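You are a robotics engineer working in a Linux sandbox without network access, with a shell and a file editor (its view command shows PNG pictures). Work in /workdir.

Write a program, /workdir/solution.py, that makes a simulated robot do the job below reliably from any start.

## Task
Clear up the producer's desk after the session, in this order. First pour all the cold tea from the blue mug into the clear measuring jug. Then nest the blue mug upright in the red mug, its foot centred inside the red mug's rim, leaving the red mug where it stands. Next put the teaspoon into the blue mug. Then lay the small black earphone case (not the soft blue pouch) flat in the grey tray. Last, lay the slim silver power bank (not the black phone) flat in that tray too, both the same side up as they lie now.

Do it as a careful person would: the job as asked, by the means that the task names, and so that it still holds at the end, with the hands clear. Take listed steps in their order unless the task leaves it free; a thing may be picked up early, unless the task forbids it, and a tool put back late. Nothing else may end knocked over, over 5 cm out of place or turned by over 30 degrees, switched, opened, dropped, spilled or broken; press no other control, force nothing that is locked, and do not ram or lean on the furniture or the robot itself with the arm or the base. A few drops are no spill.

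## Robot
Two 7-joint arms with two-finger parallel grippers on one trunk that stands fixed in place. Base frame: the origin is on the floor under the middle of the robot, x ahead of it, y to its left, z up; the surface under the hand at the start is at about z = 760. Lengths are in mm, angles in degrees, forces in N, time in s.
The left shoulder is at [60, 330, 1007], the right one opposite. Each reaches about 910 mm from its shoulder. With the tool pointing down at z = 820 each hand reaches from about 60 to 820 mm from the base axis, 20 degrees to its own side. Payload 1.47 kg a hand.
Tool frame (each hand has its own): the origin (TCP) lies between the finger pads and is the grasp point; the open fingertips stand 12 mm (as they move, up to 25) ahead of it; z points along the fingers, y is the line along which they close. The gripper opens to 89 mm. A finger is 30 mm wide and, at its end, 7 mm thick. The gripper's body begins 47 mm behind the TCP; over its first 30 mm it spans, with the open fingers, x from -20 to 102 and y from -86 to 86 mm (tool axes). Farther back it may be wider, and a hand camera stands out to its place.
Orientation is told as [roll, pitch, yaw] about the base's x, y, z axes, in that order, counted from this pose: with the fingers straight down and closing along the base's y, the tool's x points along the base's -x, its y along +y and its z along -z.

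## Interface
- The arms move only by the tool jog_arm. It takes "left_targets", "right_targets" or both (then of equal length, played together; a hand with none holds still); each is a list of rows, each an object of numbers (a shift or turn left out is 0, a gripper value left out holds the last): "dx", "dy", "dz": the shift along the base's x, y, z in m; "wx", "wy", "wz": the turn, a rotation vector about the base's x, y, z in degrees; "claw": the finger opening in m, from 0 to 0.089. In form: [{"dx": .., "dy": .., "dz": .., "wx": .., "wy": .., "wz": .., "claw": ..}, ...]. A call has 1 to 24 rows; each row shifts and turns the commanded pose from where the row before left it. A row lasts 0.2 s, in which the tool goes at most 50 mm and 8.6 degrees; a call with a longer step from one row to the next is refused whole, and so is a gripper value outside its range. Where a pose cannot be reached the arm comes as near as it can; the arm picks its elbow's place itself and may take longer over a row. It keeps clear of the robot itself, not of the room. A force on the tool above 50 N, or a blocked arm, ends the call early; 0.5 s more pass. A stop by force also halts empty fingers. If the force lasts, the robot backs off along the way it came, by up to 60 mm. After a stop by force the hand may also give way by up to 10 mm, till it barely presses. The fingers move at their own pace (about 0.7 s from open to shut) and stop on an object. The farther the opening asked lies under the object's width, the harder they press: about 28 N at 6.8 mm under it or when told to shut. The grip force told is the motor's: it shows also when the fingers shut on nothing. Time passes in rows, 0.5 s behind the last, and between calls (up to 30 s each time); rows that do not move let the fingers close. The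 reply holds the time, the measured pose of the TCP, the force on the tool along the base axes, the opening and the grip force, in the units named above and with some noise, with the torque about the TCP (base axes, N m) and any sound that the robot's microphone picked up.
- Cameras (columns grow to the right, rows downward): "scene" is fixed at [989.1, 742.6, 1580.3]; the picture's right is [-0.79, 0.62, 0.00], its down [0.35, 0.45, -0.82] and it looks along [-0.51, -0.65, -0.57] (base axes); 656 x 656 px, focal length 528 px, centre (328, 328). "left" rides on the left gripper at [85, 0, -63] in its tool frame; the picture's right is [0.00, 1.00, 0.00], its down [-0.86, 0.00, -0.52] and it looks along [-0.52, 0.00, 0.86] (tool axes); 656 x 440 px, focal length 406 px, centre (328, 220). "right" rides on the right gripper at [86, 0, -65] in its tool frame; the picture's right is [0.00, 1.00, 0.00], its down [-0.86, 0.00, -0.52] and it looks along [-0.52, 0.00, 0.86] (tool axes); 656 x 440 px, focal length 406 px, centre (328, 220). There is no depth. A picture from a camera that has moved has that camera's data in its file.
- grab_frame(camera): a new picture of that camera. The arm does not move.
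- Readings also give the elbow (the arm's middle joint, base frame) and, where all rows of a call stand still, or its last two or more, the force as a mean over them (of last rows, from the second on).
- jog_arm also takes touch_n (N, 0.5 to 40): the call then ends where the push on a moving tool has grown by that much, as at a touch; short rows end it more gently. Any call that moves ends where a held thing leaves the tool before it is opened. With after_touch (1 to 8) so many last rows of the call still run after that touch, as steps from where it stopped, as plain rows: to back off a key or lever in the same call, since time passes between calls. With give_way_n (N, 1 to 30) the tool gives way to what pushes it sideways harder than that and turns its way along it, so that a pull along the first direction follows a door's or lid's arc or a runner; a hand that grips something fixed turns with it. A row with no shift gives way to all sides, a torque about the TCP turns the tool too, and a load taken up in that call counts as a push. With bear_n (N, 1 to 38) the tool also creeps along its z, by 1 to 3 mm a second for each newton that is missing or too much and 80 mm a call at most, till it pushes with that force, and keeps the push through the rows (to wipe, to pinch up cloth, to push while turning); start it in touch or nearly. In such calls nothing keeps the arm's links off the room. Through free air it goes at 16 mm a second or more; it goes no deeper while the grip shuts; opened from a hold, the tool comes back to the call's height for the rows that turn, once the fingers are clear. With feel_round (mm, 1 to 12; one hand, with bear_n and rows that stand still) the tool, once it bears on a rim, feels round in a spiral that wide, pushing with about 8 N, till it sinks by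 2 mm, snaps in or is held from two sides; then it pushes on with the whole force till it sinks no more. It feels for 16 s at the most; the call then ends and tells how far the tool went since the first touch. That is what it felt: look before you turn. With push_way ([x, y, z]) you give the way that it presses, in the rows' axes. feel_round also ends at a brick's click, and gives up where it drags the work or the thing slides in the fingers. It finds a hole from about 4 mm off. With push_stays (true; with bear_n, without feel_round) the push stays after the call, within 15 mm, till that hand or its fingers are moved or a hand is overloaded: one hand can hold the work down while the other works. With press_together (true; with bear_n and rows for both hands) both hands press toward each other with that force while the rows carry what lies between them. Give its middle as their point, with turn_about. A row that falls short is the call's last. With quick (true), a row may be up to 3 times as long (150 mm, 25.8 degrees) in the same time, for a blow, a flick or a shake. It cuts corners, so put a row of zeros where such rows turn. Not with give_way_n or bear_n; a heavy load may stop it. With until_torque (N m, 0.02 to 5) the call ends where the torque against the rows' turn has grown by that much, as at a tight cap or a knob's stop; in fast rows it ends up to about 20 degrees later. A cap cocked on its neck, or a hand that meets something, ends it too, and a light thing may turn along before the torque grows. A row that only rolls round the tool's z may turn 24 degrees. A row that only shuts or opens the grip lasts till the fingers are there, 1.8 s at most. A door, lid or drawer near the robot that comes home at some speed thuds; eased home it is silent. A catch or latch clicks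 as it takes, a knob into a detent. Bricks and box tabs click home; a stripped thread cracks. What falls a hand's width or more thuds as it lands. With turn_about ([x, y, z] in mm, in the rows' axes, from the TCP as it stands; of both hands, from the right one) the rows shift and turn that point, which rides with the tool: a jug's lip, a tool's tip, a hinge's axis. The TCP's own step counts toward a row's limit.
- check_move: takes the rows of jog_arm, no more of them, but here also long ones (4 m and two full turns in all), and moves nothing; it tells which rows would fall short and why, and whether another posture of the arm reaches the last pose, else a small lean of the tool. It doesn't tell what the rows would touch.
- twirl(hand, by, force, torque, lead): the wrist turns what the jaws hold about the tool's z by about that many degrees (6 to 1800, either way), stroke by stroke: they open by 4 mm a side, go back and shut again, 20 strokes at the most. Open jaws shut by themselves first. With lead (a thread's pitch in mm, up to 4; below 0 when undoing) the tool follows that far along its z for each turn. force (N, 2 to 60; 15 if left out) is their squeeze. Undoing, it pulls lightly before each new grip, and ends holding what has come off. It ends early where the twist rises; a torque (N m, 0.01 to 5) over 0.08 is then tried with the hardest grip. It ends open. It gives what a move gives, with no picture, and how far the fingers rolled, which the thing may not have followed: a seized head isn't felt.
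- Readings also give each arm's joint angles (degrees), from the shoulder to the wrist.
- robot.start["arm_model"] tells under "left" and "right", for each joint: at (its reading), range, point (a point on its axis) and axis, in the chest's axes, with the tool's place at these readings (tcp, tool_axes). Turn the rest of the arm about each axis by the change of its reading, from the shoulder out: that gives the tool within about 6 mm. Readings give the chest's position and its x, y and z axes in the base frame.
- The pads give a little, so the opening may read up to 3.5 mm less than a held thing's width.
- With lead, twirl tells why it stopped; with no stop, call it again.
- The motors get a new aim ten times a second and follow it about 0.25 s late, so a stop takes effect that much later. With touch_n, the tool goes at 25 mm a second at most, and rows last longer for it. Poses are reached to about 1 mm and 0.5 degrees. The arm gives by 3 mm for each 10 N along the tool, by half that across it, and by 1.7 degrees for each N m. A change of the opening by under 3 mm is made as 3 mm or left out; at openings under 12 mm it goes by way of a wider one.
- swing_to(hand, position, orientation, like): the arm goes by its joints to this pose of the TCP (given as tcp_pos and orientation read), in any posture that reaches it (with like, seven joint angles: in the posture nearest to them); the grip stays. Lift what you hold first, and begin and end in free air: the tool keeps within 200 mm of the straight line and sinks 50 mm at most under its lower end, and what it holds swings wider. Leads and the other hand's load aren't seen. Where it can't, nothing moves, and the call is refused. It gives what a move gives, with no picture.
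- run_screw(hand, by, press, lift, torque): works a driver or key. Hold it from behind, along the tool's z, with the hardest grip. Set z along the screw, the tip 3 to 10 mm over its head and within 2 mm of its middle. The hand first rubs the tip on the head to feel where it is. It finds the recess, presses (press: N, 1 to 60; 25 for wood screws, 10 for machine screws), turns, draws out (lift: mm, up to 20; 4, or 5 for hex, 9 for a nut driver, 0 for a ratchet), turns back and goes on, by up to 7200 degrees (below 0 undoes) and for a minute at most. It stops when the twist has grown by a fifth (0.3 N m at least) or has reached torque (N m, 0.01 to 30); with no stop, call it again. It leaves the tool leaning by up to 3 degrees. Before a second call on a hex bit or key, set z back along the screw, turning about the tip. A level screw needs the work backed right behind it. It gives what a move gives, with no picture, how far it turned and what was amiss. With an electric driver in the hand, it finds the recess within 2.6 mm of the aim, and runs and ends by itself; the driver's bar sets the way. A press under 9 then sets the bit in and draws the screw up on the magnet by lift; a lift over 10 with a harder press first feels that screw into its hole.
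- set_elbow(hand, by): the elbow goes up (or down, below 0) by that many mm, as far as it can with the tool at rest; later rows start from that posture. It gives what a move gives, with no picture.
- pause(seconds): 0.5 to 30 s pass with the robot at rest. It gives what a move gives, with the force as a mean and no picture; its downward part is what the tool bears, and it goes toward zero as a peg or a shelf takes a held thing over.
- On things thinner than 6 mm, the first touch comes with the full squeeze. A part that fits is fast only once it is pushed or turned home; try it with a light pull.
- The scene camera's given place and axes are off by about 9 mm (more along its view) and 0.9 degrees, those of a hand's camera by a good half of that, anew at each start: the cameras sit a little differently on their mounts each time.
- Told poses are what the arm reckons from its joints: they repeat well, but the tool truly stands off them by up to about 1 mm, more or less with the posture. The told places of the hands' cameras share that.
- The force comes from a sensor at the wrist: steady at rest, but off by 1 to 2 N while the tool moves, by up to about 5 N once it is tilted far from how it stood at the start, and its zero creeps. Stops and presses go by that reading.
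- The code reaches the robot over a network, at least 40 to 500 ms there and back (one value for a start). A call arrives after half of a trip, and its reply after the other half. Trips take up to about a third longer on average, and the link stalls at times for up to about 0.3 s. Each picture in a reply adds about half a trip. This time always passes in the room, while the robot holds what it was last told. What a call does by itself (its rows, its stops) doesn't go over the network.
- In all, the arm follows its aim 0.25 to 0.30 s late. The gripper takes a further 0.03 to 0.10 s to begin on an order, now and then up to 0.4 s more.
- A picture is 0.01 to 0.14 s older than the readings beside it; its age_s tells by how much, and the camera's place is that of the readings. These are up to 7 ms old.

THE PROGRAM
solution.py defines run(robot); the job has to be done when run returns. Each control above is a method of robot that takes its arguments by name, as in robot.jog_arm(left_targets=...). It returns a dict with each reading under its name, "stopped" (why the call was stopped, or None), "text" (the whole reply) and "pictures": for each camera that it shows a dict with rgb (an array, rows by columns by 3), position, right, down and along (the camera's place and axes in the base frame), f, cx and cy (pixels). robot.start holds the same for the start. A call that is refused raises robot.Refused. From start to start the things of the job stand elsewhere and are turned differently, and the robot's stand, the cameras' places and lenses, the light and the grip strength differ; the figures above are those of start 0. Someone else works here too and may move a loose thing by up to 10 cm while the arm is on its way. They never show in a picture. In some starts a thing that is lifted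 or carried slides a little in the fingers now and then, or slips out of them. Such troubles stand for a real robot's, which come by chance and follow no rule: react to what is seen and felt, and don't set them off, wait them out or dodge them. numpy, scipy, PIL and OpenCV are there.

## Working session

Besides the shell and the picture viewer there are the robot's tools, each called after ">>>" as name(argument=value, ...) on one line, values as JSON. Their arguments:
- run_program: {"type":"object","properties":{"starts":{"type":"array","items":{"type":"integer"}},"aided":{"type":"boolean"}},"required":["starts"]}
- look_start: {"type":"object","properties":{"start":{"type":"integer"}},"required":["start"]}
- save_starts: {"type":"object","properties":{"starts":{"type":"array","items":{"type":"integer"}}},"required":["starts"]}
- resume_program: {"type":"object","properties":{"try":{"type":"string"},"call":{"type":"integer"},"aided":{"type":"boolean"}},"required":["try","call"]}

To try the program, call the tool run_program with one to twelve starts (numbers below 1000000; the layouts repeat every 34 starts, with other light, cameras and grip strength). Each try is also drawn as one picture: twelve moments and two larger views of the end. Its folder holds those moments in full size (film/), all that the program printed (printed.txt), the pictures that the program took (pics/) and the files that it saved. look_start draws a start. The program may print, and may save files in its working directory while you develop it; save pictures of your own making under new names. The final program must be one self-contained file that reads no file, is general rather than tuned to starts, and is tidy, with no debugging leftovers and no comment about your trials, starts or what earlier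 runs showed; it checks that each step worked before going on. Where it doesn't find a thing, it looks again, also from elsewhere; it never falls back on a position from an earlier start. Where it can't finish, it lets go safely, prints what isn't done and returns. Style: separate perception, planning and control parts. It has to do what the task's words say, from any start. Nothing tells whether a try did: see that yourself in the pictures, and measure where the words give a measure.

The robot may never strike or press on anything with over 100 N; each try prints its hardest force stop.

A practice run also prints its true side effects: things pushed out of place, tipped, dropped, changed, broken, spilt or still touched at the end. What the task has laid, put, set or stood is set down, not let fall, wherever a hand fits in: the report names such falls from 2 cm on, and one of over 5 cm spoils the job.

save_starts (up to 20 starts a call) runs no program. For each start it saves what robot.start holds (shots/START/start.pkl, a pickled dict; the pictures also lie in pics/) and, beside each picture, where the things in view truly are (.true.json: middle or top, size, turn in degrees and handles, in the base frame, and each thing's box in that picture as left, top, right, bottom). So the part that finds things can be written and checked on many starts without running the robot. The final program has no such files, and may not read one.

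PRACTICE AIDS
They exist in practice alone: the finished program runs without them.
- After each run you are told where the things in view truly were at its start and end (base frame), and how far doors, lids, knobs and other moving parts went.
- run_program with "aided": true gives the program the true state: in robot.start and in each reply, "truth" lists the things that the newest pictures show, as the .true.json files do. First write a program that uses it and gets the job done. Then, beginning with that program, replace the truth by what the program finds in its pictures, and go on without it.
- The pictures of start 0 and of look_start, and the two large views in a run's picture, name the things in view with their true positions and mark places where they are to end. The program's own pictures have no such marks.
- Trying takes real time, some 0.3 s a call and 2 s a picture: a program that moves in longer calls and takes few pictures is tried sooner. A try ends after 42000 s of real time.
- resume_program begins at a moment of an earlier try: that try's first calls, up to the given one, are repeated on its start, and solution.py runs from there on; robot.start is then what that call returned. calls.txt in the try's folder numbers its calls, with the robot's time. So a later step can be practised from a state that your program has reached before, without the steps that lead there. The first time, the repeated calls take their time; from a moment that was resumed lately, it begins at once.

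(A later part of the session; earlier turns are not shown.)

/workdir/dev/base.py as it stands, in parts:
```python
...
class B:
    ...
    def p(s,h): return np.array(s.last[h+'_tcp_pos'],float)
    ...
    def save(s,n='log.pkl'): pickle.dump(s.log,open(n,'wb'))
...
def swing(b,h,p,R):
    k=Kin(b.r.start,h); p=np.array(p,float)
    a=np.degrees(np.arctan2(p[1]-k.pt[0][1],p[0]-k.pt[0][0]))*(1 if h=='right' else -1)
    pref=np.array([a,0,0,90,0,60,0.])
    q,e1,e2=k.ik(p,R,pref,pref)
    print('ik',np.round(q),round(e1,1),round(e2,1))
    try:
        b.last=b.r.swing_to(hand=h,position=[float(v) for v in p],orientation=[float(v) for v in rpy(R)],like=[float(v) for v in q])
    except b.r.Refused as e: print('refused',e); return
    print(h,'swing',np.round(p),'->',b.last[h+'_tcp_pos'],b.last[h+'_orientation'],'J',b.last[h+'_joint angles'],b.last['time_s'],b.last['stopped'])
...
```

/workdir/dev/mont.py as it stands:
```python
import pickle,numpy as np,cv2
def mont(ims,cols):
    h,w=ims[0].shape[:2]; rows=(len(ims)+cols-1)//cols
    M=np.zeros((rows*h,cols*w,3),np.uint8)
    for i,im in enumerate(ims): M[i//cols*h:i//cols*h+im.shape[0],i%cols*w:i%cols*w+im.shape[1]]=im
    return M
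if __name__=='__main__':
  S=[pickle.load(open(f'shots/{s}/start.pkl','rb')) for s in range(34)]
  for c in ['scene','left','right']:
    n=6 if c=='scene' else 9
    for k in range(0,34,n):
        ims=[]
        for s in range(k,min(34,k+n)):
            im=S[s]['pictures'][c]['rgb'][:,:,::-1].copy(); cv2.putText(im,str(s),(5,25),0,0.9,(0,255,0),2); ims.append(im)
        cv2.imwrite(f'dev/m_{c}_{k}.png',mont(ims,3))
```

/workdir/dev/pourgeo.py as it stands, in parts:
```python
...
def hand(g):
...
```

>>> run_program(starts=[0])

```text
start 0: the program ran to its end; ended at 105 s after 66 calls; force stops 0; side effects: none; picture: runs/008_start0/film.png
truly, at the start (base frame, mm): mug middle [436.0, -341.0, 807.0], turned 61.0 degrees; measuring jug middle [712.0, -439.0, 832.0], turned 27.0 degrees; mug middle [694.0, -63.0, 807.0], turned 149.0 degrees; teaspoon middle [528.0, -143.0, 767.0], turned -75.0 degrees; earphone case middle [491.0, 459.0, 809.0], turned -74.0 degrees; drive tray top [480.0, 80.0, 763.0], turned -90.0 degrees; slim power bank middle [613.0, 70.0, 766.0], turned 167.0 degrees
truly, at the end (base frame, mm): mug middle [436.0, -341.0, 807.0], turned 61.0 degrees; measuring jug middle [712.0, -439.0, 832.0], turned 27.0 degrees; mug middle [694.0, -63.0, 807.0], turned 149.0 degrees; teaspoon middle [528.0, -143.0, 767.0], turned -75.0 degrees; earphone case middle [491.0, 459.0, 809.0], turned -74.0 degrees; drive tray top [480.0, 80.0, 763.0], turned -90.0 degrees; slim power bank middle [613.0, 70.0, 766.0], turned 167.0 degrees; drive tray middle [480.0, 80.0, 772.0], turned -90.0 degrees; laptop lead plug middle [694.0, 159.0, 763.0], turned -100.0 degrees; mobile phone middle [475.0, 269.0, 764.0], turned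 -93.0 degrees; soft pouch middle [487.0, 576.0, 809.0]; padded laptop sleeve middle [465.0, 547.0, 777.0], turned -89.0 degrees; keyboard tray middle [527.0, -53.0, 631.0], slid to 0.0 (shut 0.0, open 170.0); computer mouse middle [871.0, 361.0, 959.0], turned 10.0 degrees; laptop lead middle [687.0, 365.0, 772.0]; left light bar power key middle [914.0, 342.0, 960.0], slid to -0.0 (shut 0.0, open 3.0)
truly, parts that move: keyboard tray slides from 0 (shut) to 170 (open) mm: 0 at the start, 0 to 0 on the way, 0 at the end; headphone amplifier singer level knob turns from 0 (shut) to 270 (open) degrees: -0 at the start, -0 to -0 on the way, -0 at the end; microphone preamp gain knob turns from 0 (shut) to 270 (open) degrees: -0 at the start, -0 to -0 on the way, -0 at the end; headphone amplifier drums level knob turns from 0 (shut) to 270 (open) degrees: -0 at the start, -0 to -0 on the way, -0 at the end; headphone amplifier guest level knob turns from 0 (shut) to 270 (open) degrees: -0 at the start, -0 to -0 on the way, -0 at the end; microphone preamp low cut selector turns from 0 (shut) to 120 (open) degrees: -0 at the start, -0 to -0 on the way, -0 at the end; microphone preamp pad switch turns from -7 (shut) to 7 (open) degrees: -7 at the start, -7 to -7 on the way, -7 at the end; microphone preamp phantom power switch turns from -7 (shut) to 7 (open) degrees: -7 at the start, -7 to -7 on the way, -7 at the end
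.3, -83.2] 47.9 None
right go [ 407.  -391.7  927.2] -> [407.5, -391.2, 927.3] [0.0, 31.1, -120.0] J [12.6, -27.7, -37.4, 150.7, 19.2, 49.1, -94.4] F [0.1, 0.0, 0.4] gap 88.8 0.1 t 49.3 None []
ik [-17. -33.  31. 137. -15.  67.  85.] 0.0 0.0
right swing [ 413. -319. 1040.] -> [413.2, -319.6, 1039.5] [0.1, 31.1, 110.2] J [-17.9, -33.6, 31.2, 137.2, -15.1, 67.2, 84.8] 56.3 None
right go [ 413.3 -319.4  927.2] -> [413.5, -319.3, 927.1] [-0.1, 30.8, 110.0] J [-20.8, -26.7, 37.2, 149.9, -19.4, 50.1, 96.1] F [0.0, 0.0, -0.1] gap 88.8 0.1 t 57.8 None []
ik [  35.  -57.  -13.  153.  -33.   72. -117.] 0.0 0.0
right swing [ 351. -315. 1040.] -> [351.0, -314.9, 1039.8] [0.1, -24.8, -29.0] J [36.0, -57.4, -13.6, 152.5, -33.6, 72.0, -116.7] 65.4 None
right go [ 350.6 -314.7  927. ] -> [350.6, -314.4, 926.8] [-0.2, -25.3, -29.0] J [31.6, -54.0, -18.7, 168.9, -43.3, 53.3, -109.3] F [-0.2, 0.3, 0.2] gap 88.8 0.2 t 66.7 None []
ik [-11.  -6.  -0. 124.   1.  31.  -2.] 0.0 0.0
right swing [ 600. -438. 1040.] -> [600.8, -438.5, 1039.5] [-0.1, 30.9, 169.8] J [-5.8, -6.2, -5.6, 124.1, 0.5, 31.2, -1.7] 72.7 None
right go [ 660.8 -438.1 1042.2] -> [660.6, -437.4, 1042.3] [0.1, 31.1, 170.1] J [-5.1, 4.6, -5.1, 111.4, 0.7, 32.9, -0.7] F [-0.2, 0.1, -0.3] gap 88.8 0.0 t 73.9 None []
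ik [ 25.  11.   3. 114. -78.  83. 125.] 0.0 0.0
right swing [ 600. -301. 1040.] -> [600.1, -300.4, 1039.6] [-0.1, 75.1, 117.1] J [28.4, 11.3, -0.3, 114.7, -77.4, 81.9, 125.2] 79.6 None
right go [ 626.4 -300.5  950.7] -> [627.0, -300.8, 951.0] [0.1, 75.1, 116.9] J [24.5, 24.1, 2.0, 111.0, -80.4, 79.7, 134.1] F [0.0, 0.8, -0.1] gap 88.8 0.0 t 80.9 None []
ik [ 53.   2.   2. 110. -32.  53.  72.] 0.0 0.0
right swing [ 440.   80. 1040.] -> [440.5, 79.5, 1040.0] [0.0, 31.2, -179.9] J [47.0, 2.2, 8.6, 110.2, -32.5, 53.3, 71.8] 86.4 None
right go [440.2  80.  967.2] -> [440.1, 80.3, 967.8] [0.2, 31.0, -179.8] J [46.5, 6.2, 8.3, 116.7, -38.1, 44.7, 79.1] F [-0.1, 0.3, 0.0] gap 88.8 0.1 t 88.3 None []
right go [418.4 -26.6 925.1] -> [418.4, -26.8, 925.4] [-0.7, 59.8, -120.6] J [-50.6, 16.8, 70.5, 159.0, -41.6, -38.0, -2.0] F [0.1, 0.1, -0.3] gap 88.8 0.0 t 93.5 None []
ik [ 19.  19.  10.  90.  25.  53. -61.] 0.0 0.0
right swing [ 600.   31. 1040.] -> [600.2, 31.4, 1039.6] [-0.1, 31.1, -102.9] J [17.5, 18.9, 11.5, 90.0, 24.7, 53.0, -61.2] 100.4 None
right go [604.   31.  852.2] -> [604.2, 30.8, 853.4] [0.3, 31.0, -103.0] J [16.0, 31.9, 15.3, 102.0, 31.2, 29.5, -74.3] F [-0.2, 0.6, 0.3] gap 88.8 0.2 t 102.1 None []
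```

```bash
cd /workdir; python3 - <<'E'
import pickle,cv2,numpy as np,sys
sys.path.insert(0,'dev')
from mont import mont
log=pickle.load(open('runs/008_start0/log.pkl','rb'))
ims=[]
for i in [1,2,3,4,6,7,9,10,11,12,13,14]:
    im=log[i]['pic']['rgb'][:,:,::-1]; im=(255*(im/255.)**0.7).astype(np.uint8)
    c=im[75:365,112:544] if i not in(12,13) else cv2.resize(im,(432,290))
    c=cv2.resize(c,(648,435),interpolation=cv2.INTER_CUBIC); cv2.putText(c,str(i),(5,20),0,0.6,(0,255,0),1); ims.append(c)
cv2.imwrite('dev/v.png',mont(ims,3))
E
```

```text
(no output)
```

View /workdir/dev/v.png

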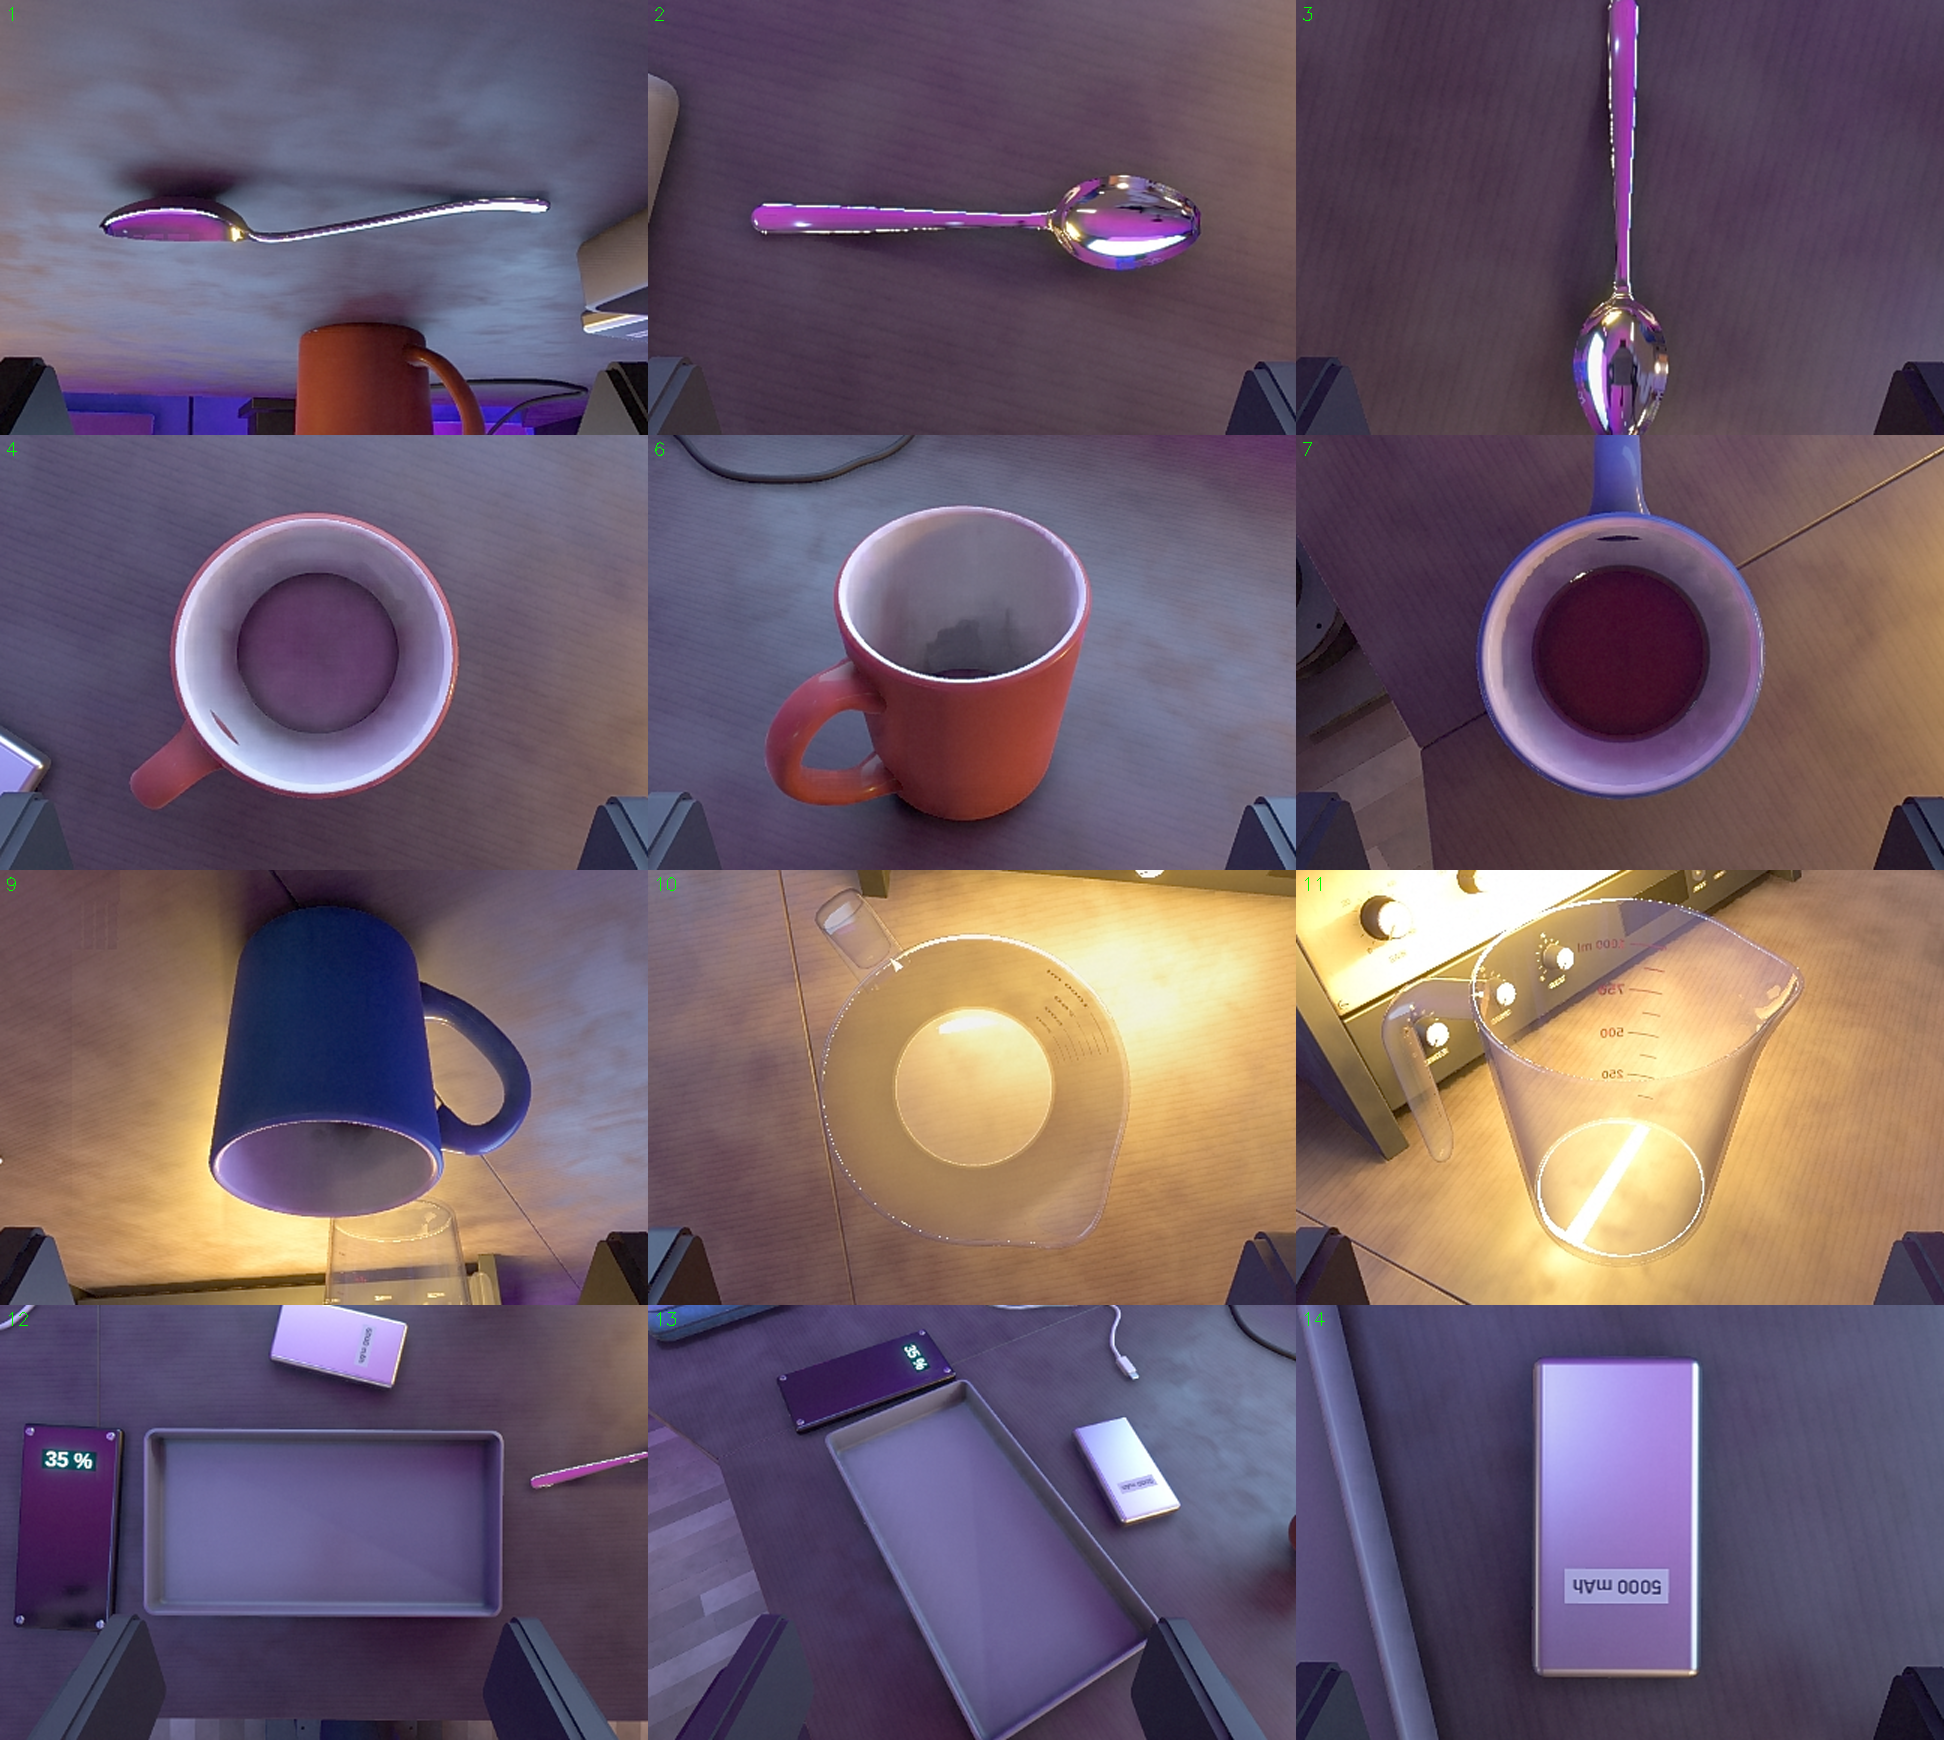

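```bash
mkdir -p /workdir/src; cd /workdir; cat > src/p1_geometry.py <<'E'
"""Clears the producer's desk: pours the tea, nests the mugs, stows the spoon, case and power bank.

Lengths are in mm and angles in degrees. A pose is a 4 x 4 matrix in the base frame.
The parts of the file are: geometry, the things, perception, planning, control and the job.
"""
from dataclasses import dataclass
from itertools import product

import cv2
import numpy as np
from scipy import fft
from scipy.ndimage import gaussian_filter1d
from scipy.optimize import least_squares
from scipy.spatial.transform import Rotation

# ======================================================================================
# Geometry
# ======================================================================================

X, Y, UP = np.eye(3)


def wrap(angle, period=360.0):
    return (angle + period / 2) % period - period / 2


def heading(angle):
    """The level unit vector (or vectors) at an azimuth."""
    angle = np.radians(angle)
    return np.stack([np.cos(angle), np.sin(angle), np.zeros_like(angle)], axis=-1)


def azimuth(vector):
    return np.degrees(np.arctan2(vector[1], vector[0]))


def shift(vector):
    pose = np.eye(4)
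    pose[:3, 3] = vector
    return pose


def turn(vector):
    """The pose of a turn about the origin, from its rotation vector."""
    pose = np.eye(4)
    pose[:3, :3] = cv2.Rodrigues(np.radians(np.asarray(vector, float)))[0]
    return pose


def inverse(pose):
    return np.linalg.inv(pose)


def apply(pose, points):
    return np.asarray(points) @ pose[:3, :3].T + pose[:3, 3]


def place_of(pose):
    return pose[:3, 3]


def yaw_of(pose):
    return azimuth(pose[:3, 0])


def lean_of(pose):
    """The angle between a thing's own up and the vertical."""
    return np.degrees(np.arccos(np.clip(pose[2, 2], -1, 1)))


def standing(place, yaw):
    return shift(place) @ turn(yaw * UP)


def raised(pose, height):
    return shift(height * UP) @ pose


def step_between(start, end):
    """The shift and the rotation vector, in base axes, that lead from one pose to another."""
    spin = Rotation.from_matrix(end[:3, :3] @ start[:3, :3].T).as_rotvec(degrees=True)
    return place_of(end) - place_of(start), spin


def stepped(pose, move, spin):
    """The pose after a shift and a turn about its own origin, both in base axes."""
    result = turn(spin) @ pose
    result[:3, 3] = place_of(pose) + move
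    return result


def blend(start, end, share):
    move, spin = step_between(start, end)
    return stepped(start, share * move, share * spin)


def level_distance(first, second):
    return np.linalg.norm(place_of(first)[:2] - place_of(second)[:2])


def hand_pose(place, side, tilt=0.0, roll=0.0):
    """A tool pose with the camera toward the azimuth `side` and the fingers leaning that way by `tilt`."""
    return standing(place, side) @ turn(-tilt * Y) @ turn((180.0 + roll) * X)


def side_of(hand):
    """The azimuth of the camera's side of a hand."""
    return azimuth(hand[:3, 1]) + 90.0


E
cat > dev/meas.py <<'E'
exec(open('src/p1_geometry.py').read())
import pickle,sys
sys.path.insert(0,'dev')
from mont import mont
np.set_printoptions(precision=2,suppress=True,linewidth=150)
L=pickle.load(open('runs/008_start0/log.pkl','rb'))
def cam(p,m):
    T=np.eye(4); T[:3,:3]=np.c_[p['right'],p['down'],p['along']]; T[:3,3]=p['position']
    return T@shift(m[:3])@turn(m[3:])
def proj(p,m,P):
    q=apply(inverse(cam(p,m)),P); return q[:,:2]/q[:,2:]*p['f']+[p['cx']-.5,p['cy']-.5]
def edges(p,m,c,r,z,reach,sign=-1):
    a=np.arange(0,360,4.); P=heading(a)*r+[c[0],c[1],z]; uv=proj(p,m,P); n=proj(p,m,P+heading(a))-uv
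    t=proj(p,m,P+heading(a+90))-uv; t/=np.linalg.norm(t,axis=1)[:,None]; nn=np.c_[t[:,1],-t[:,0]]; nn*=np.sign((nn*n).sum(1))[:,None]
    s=np.arange(-reach,reach+.01,.25); xy=(uv[:,None]+nn[:,None]*s[None,:,None]).astype(np.float32)
    g=cv2.remap(p['rgb'][:,:,1].astype(np.float32),xy[...,0],xy[...,1],cv2.INTER_LINEAR)
    d=sign*gaussian_filter1d(g,3,axis=1,order=1); k=d.argmax(1); ok=(d.max(1)>.3)&(uv[:,0]>5)&(uv[:,0]<650)&(uv[:,1]>5)&(uv[:,1]<435)
    return a[ok],(uv+nn*s[k][:,None])[ok],nn[ok]
obs=[(4,0),(5,0),(6,0),(0,0),(7,1),(8,1),(9,1),(0,1)]
x=np.r_[np.zeros(6),710.3,-72.8,426.8,-357.6,37.3,37.3]
for reach in(22,10,5,3,3):
    E=[edges(L[i]['pic'],x[:6],x[6+2*k:8+2*k],x[10+k],854.7,reach if i else min(reach,8)) for i,k in obs]
    def res(x,each=False):
        r=[((proj(L[i]['pic'],x[:6],heading(a)*x[10+k]+[*x[6+2*k:8+2*k],854.7])-uv)*n).sum(1) for (i,k),(a,uv,n) in zip(obs,E)]
        return r if each else np.concatenate(r)
    x=least_squares(res,x,loss='cauchy',f_scale=reach/4).x
print(x,[round(float(np.median(abs(r))),2) for r in res(x,True)]); m=x[:6]; np.save('dev/mount0.npy',m)
def plan(p,T,w,h,k):
    u,v=np.meshgrid(np.arange(-w*k,w*k)/k,np.arange(h*k,-h*k,-1)/k); uv=proj(p,m,apply(T,np.c_[u.ravel(),v.ravel(),0*u.ravel()])).reshape(*u.shape,2).astype(np.float32)
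    im=cv2.remap(p['rgb'][:,:,::-1],uv[...,0],uv[...,1],cv2.INTER_CUBIC); im=(255*(im/255.)**.7).astype(np.uint8); o=im.copy()
    for a in range(-200,201,10):
        c=(0,255,0) if a%50 else (0,255,255)
        cv2.line(o,(int((w+a)*k),0),(int((w+a)*k),9999),c); cv2.line(o,(0,int((h-a)*k)),(9999,int((h-a)*k)),c)
    return cv2.addWeighted(im,.75,o,.25,0)
S=standing([528,-143,760],-75); V=turn(90*X)
J=standing([700,-445,760],27); Rm=standing([*x[6:8],760],149); Bm=standing([*x[8:10],760],61)
a=np.vstack([plan(L[1]['pic'],S@V,80,20,8),plan(L[2]['pic'],S@shift(7*UP),80,20,8)])
b=np.hstack([plan(L[10]['pic'],J@shift(145*UP),107,80,3),plan(L[11]['pic'],J@shift(75*UP)@V,107,80,3)])[:,:1280]
c=np.hstack([plan(L[10]['pic'],J@shift(3*UP),53,53,4),plan(L[4]['pic'],Rm@shift(7*UP),53,53,4),plan(L[9]['pic'],Bm@shift([30,0,50])@V,54,53,4)])
cv2.imwrite('dev/v.png',np.vstack([a,b,c]))
E
python3 dev/meas.py
```

```text
[   0.12   -1.47    5.84   -0.22   -0.18   -0.51  709.06  -70.14  428.08 -356.37   38.27   38.59] [0.28, 0.27, 2.06, 0.47, 0.72, 1.0, 0.72, 0.25]
```

View /workdir/dev/v.png

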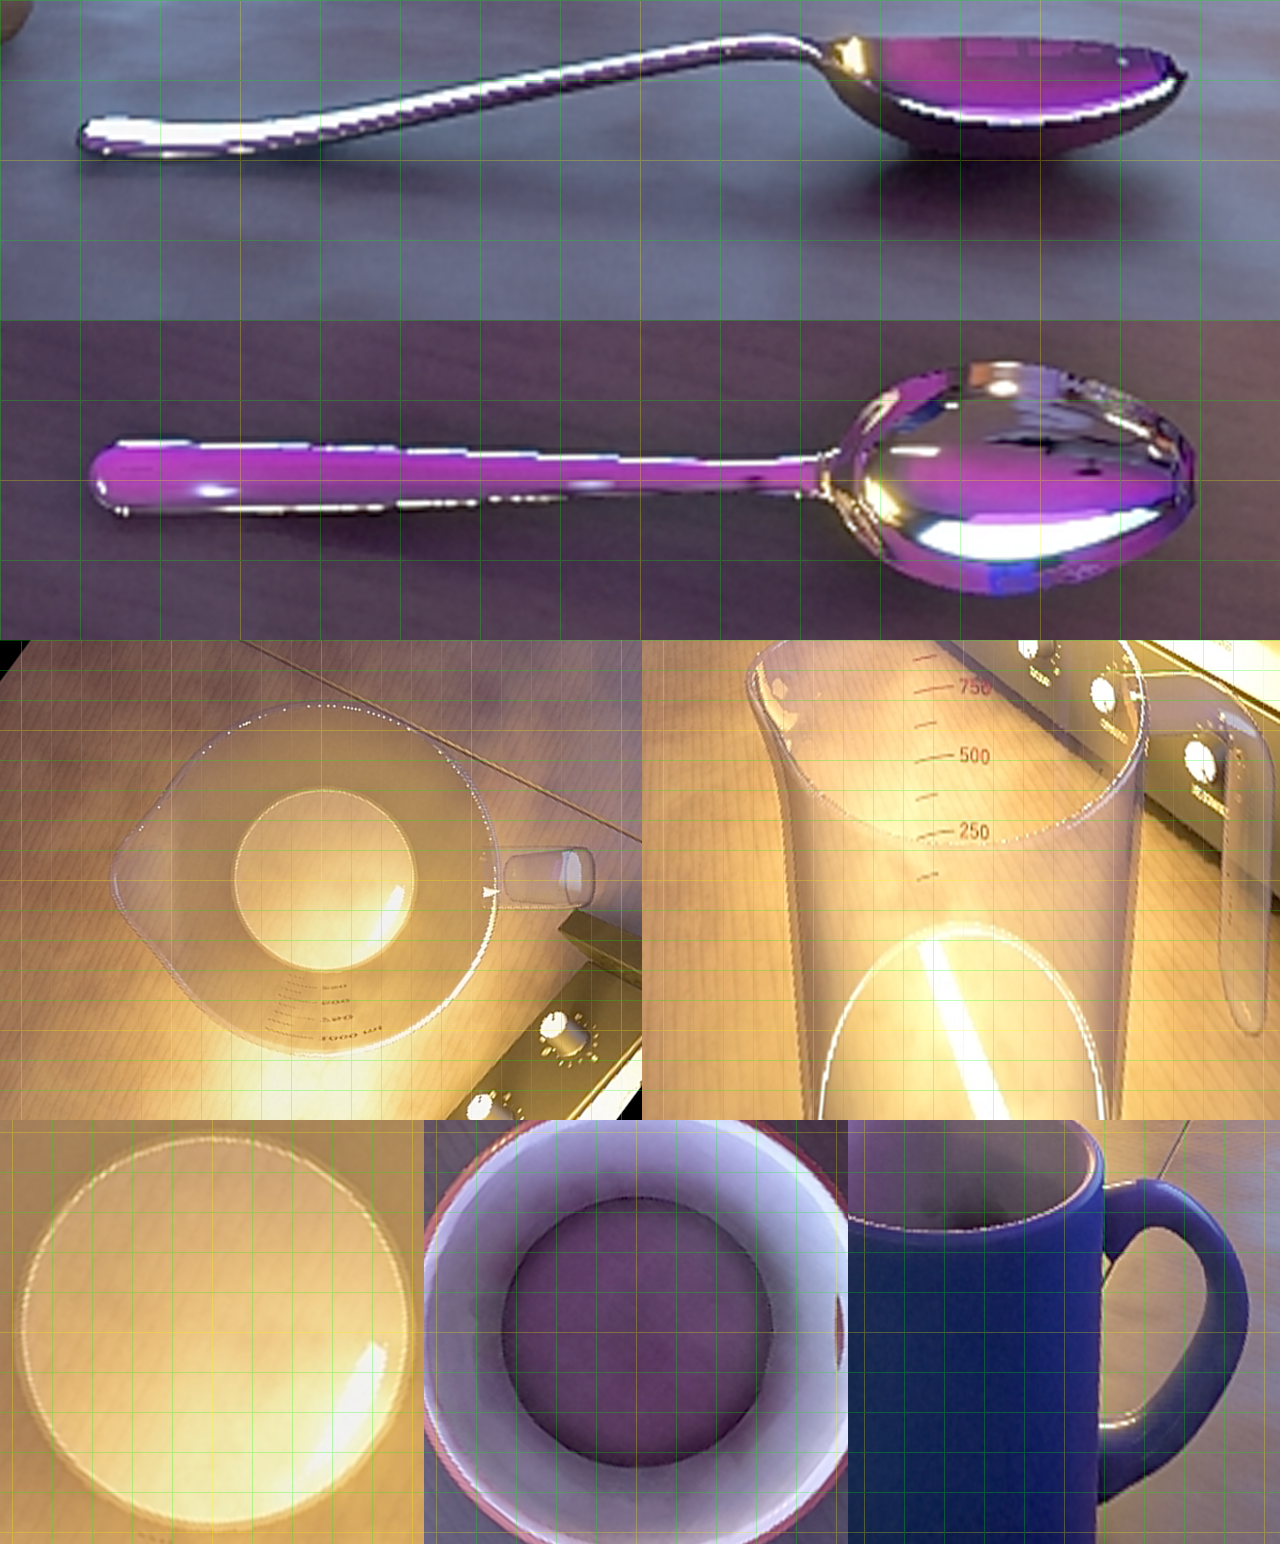

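```bash
cd /workdir; cat > dev/meas2.py <<'E'
exec(open('dev/meas.py').read().split('obs=[')[0])
obs=[(4,0),(5,0),(7,1),(8,1),(0,0),(0,1)]
def circ(p,m,c,r,z,reach,sign,ch=1):
    return edges(p,m,c,r,z,reach,sign)
for i,k,c in[(4,0,[710.3,-72.8]),(5,0,[710.3,-72.8]),(7,1,[426.8,-357.6]),(8,1,[426.8,-357.6])]:
    p=L[i]['pic']; m=np.zeros(6); x=np.r_[c,37.3]
    for reach in(22,10,5,3):
        a,uv,n=edges(p,m,x[:2],x[2],855,reach)
        x=least_squares(lambda x:((proj(p,m,heading(a)*x[2]+[*x[:2],855])-uv)*n).sum(1),x,loss='cauchy',f_scale=reach/4).x
    print(i,x,x[:2]-c,'cam',p['position'],np.array(p['right']))
    if i in(4,7):
      for a0 in(0,120,240):
        rr=np.arange(33,41.6,.5); out=[]
        for r in rr:
            uv=proj(p,m,heading(np.arange(a0-10.,a0+10))*r+[*x[:2],855]).astype(np.float32)
            out.append(cv2.remap(p['rgb'],uv[:,:1],uv[:,1:],cv2.INTER_LINEAR).mean((0,1)))
        print(a0,' '.join('%.1f:%d,%d,%d'%(r,*o) for r,o in zip(rr,out)))
E
python3 dev/meas2.py
```

```text
4 [708.17 -70.79  39.41] [-2.13  2.01] cam [ 710.3  -72.8 1029.3] [ 0.34 -0.94  0.  ]
0 33.0:85,74,103 33.5:85,74,102 34.0:87,76,104 34.5:90,79,107 35.0:93,82,110 35.5:96,85,113 36.0:98,85,114 36.5:103,85,117 37.0:112,87,124 37.5:126,101,143 38.0:140,121,166 38.5:164,149,196 39.0:202,175,218 39.5:160,105,139 40.0:183,110,137 40.5:171,104,129 41.0:99,59,85 41.5:73,57,84
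120 33.0:135,134,175 33.5:139,138,179 34.0:143,142,183 34.5:150,149,190 35.0:157,156,197 35.5:164,163,204 36.0:171,169,211 36.5:175,175,217 37.0:191,190,231 37.5:215,217,253 38.0:214,217,252 38.5:211,215,252 39.0:216,214,253 39.5:172,148,184 40.0:96,46,75 40.5:99,42,68 41.0:82,40,67 41.5:49,29,55
240 33.0:121,112,175 33.5:124,116,179 34.0:126,120,184 34.5:129,124,189 35.0:133,129,195 35.5:137,135,202 36.0:142,140,209 36.5:145,145,214 37.0:161,165,229 37.5:185,193,249 38.0:186,195,248 38.5:185,194,246 39.0:192,190,239 39.5:153,121,157 40.0:110,46,67 40.5:123,50,63 41.0:101,47,59 41.5:62,33,45
5 [709.6  -70.94  39.3 ] [-0.7   1.86] cam [ 710.6  -72.7 1138.2] [ 0.34 -0.94 -0.  ]
7 [ 428.37 -356.69   40.08] [1.57 0.91] cam [ 427.7 -355.8 1028.7] [ 0.87 -0.5   0.  ]
0 33.0:78,60,78 33.5:80,62,80 34.0:83,64,83 34.5:87,66,86 35.0:90,68,90 35.5:96,71,95 36.0:101,72,100 36.5:108,74,105 37.0:113,76,111 37.5:110,72,112 38.0:106,73,118 38.5:101,82,135 39.0:82,81,144 39.5:72,81,149 40.0:72,72,129 40.5:64,49,76 41.0:69,45,52 41.5:72,46,48
120 33.0:76,49,77 33.5:79,51,78 34.0:82,53,76 34.5:94,61,77 35.0:133,95,100 35.5:152,109,109 36.0:158,114,114 36.5:163,118,122 37.0:169,125,132 37.5:174,131,143 38.0:171,129,147 38.5:164,124,150 39.0:147,113,152 39.5:100,79,136 40.0:48,40,113 40.5:34,32,110 41.0:39,35,97 41.5:33,21,59
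240 33.0:94,67,126 33.5:99,73,134 34.0:101,76,139 34.5:103,80,143 35.0:106,83,148 35.5:109,87,153 36.0:112,90,158 36.5:115,93,163 37.0:115,92,163 37.5:131,108,179 38.0:145,120,188 38.5:141,115,179 39.0:137,112,171 39.5:117,95,147 40.0:74,60,106 40.5:34,29,69 41.0:33,28,60 41.5:49,37,53
8 [ 427.19 -355.73   40.04] [0.39 1.87] cam [ 427.  -357.7 1028.5] [-0.94 -0.34 -0.  ]
```

```bash
cd /workdir && ls -la . dev src runs && cat src/p1_geometry.py
```

```text
.:
total 40
drwxr-xr-x  8 agent agent 4096 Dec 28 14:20 .
drwxr-xr-x 22 root  root  4096 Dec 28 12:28 ..
drwxr-xr-x  2 agent agent 4096 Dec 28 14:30 dev
drwxr-xr-x  2 agent agent 4096 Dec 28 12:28 pics
drwxr-xr-x  8 agent agent 4096 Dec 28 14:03 runs
drwxr-xr-x 36 agent agent 4096 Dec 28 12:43 shots
-rw-r--r--  1 agent agent 6326 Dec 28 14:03 solution.py
drwxr-xr-x  2 agent agent 4096 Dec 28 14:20 src
drwxr-xr-x  3 agent agent 4096 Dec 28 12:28 start0

dev:
total 55312
drwxr-xr-x 2 agent agent    4096 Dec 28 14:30 .
drwxr-xr-x 8 agent agent    4096 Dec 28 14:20 ..
-rw-r--r-- 1 agent agent    3598 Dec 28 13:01 base.py
-rw-r--r-- 1 agent agent    1443 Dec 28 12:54 kin.py
-rw-r--r-- 1 agent agent    1587 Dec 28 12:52 layouts.py
-rw-r--r-- 1 agent agent 3774285 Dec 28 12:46 m_left_0.png
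-rw-r--r-- 1 agent agent 3559304 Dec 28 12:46 m_left_18.png
-rw-r--r-- 1 agent agent 2800500 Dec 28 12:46 m_left_27.png
-rw-r--r-- 1 agent agent 3476211 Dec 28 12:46 m_left_9.png
-rw-r--r-- 1 agent agent 3544902 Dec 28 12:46 m_right_0.png
-rw-r--r-- 1 agent agent 3386634 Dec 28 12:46 m_right_18.png
-rw-r--r-- 1 agent agent 2634175 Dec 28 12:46 m_right_27.png
-rw-r--r-- 1 agent agent 3444646 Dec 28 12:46 m_right_9.png
-rw-r--r-- 1 agent agent 4055313 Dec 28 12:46 m_scene_0.png
-rw-r--r-- 1 agent agent 4195795 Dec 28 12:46 m_scene_12.png
-rw-r--r-- 1 agent agent 3913528 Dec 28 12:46 m_scene_18.png
-rw-r--r-- 1 agent agent 4063830 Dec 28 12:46 m_scene_24.png
-rw-r--r-- 1 agent agent 2852362 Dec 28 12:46 m_scene_30.png
-rw-r--r-- 1 agent agent 4102824 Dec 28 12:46 m_scene_6.png
-rw-r--r-- 1 agent agent    2790 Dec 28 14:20 meas.py
-rw-r--r-- 1 agent agent     944 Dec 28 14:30 meas2.py
-rw-r--r-- 1 agent agent     684 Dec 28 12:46 mont.py
-rw-r--r-- 1 agent agent     176 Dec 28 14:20 mount0.npy
-rw-r--r-- 1 agent agent     664 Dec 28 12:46 ov.py
-rw-r--r-- 1 agent agent    1598 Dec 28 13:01 pourgeo.py
-rw-r--r-- 1 agent agent     991 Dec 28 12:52 show.py
-rw-r--r-- 1 agent agent     759 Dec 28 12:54 t.py
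-rw-r--r-- 1 agent agent 2257884 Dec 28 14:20 v.png
-rw-r--r-- 1 agent agent 4492992 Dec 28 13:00 v1.png

runs:
total 32
drwxr-xr-x 8 agent agent 4096 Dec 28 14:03 .
drwxr-xr-x 8 agent agent 4096 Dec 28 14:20 ..
drwxr-xr-x 4 agent agent 4096 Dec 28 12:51 003_start0
drwxr-xr-x 4 agent agent 4096 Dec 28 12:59 004_start0
drwxr-xr-x 4 agent agent 4096 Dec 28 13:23 005_start0
drwxr-xr-x 3 agent agent 4096 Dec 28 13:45 006_start0
drwxr-xr-x 4 agent agent 4096 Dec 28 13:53 007_start0
drwxr-xr-x 4 agent agent 4096 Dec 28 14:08 008_start0

src:
total 12
drwxr-xr-x 2 agent agent 4096 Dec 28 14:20 .
drwxr-xr-x 8 agent agent 4096 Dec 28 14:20 ..
-rw-r--r-- 1 agent agent 2965 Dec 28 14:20 p1_geometry.py
"""Clears the producer's desk: pours the tea, nests the mugs, stows the spoon, case and power bank.

Lengths are in mm and angles in degrees. A pose is a 4 x 4 matrix in the base frame.
The parts of the file are: geometry, the things, perception, planning, control and the job.
"""
from dataclasses import dataclass
from itertools import product

import cv2
import numpy as np
from scipy import fft
from scipy.ndimage import gaussian_filter1d
from scipy.optimize import least_squares
from scipy.spatial.transform import Rotation

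# ======================================================================================
# Geometry
# ======================================================================================

X, Y, UP = np.eye(3)


def wrap(angle, period=360.0):
    return (angle + period / 2) % period - period / 2


def heading(angle):
    """The level unit vector (or vectors) at an azimuth."""
    angle = np.radians(angle)
    return np.stack([np.cos(angle), np.sin(angle), np.zeros_like(angle)], axis=-1)


def azimuth(vector):
    return np.degrees(np.arctan2(vector[1], vector[0]))


def shift(vector):
    pose = np.eye(4)
    pose[:3, 3] = vector
    return pose


def turn(vector):
    """The pose of a turn about the origin, from its rotation vector."""
    pose = np.eye(4)
    pose[:3, :3] = cv2.Rodrigues(np.radians(np.asarray(vector, float)))[0]
    return pose


def inverse(pose):
    return np.linalg.inv(pose)


def apply(pose, points):
    return np.asarray(points) @ pose[:3, :3].T + pose[:3, 3]


def place_of(pose):
    return pose[:3, 3]


def yaw_of(pose):
    return azimuth(pose[:3, 0])


def lean_of(pose):
    """The angle between a thing's own up and the vertical."""
    return np.degrees(np.arccos(np.clip(pose[2, 2], -1, 1)))


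def standing(place, yaw):
    return shift(place) @ turn(yaw * UP)


def raised(pose, height):
    return shift(height * UP) @ pose


def step_between(start, end):
    """The shift and the rotation vector, in base axes, that lead from one pose to another."""
    spin = Rotation.from_matrix(end[:3, :3] @ start[:3, :3].T).as_rotvec(degrees=True)
    return place_of(end) - place_of(start), spin


def stepped(pose, move, spin):
    """The pose after a shift and a turn about its own origin, both in base axes."""
    result = turn(spin) @ pose
    result[:3, 3] = place_of(pose) + move
    return result


def blend(start, end, share):
    move, spin = step_between(start, end)
    return stepped(start, share * move, share * spin)


def level_distance(first, second):
    return np.linalg.norm(place_of(first)[:2] - place_of(second)[:2])


def hand_pose(place, side, tilt=0.0, roll=0.0):
    """A tool pose with the camera toward the azimuth `side` and the fingers leaning that way by `tilt`."""
    return standing(place, side) @ turn(-tilt * Y) @ turn((180.0 + roll) * X)


def side_of(hand):
    """The azimuth of the camera's side of a hand."""
    return azimuth(hand[:3, 1]) + 90.0
```

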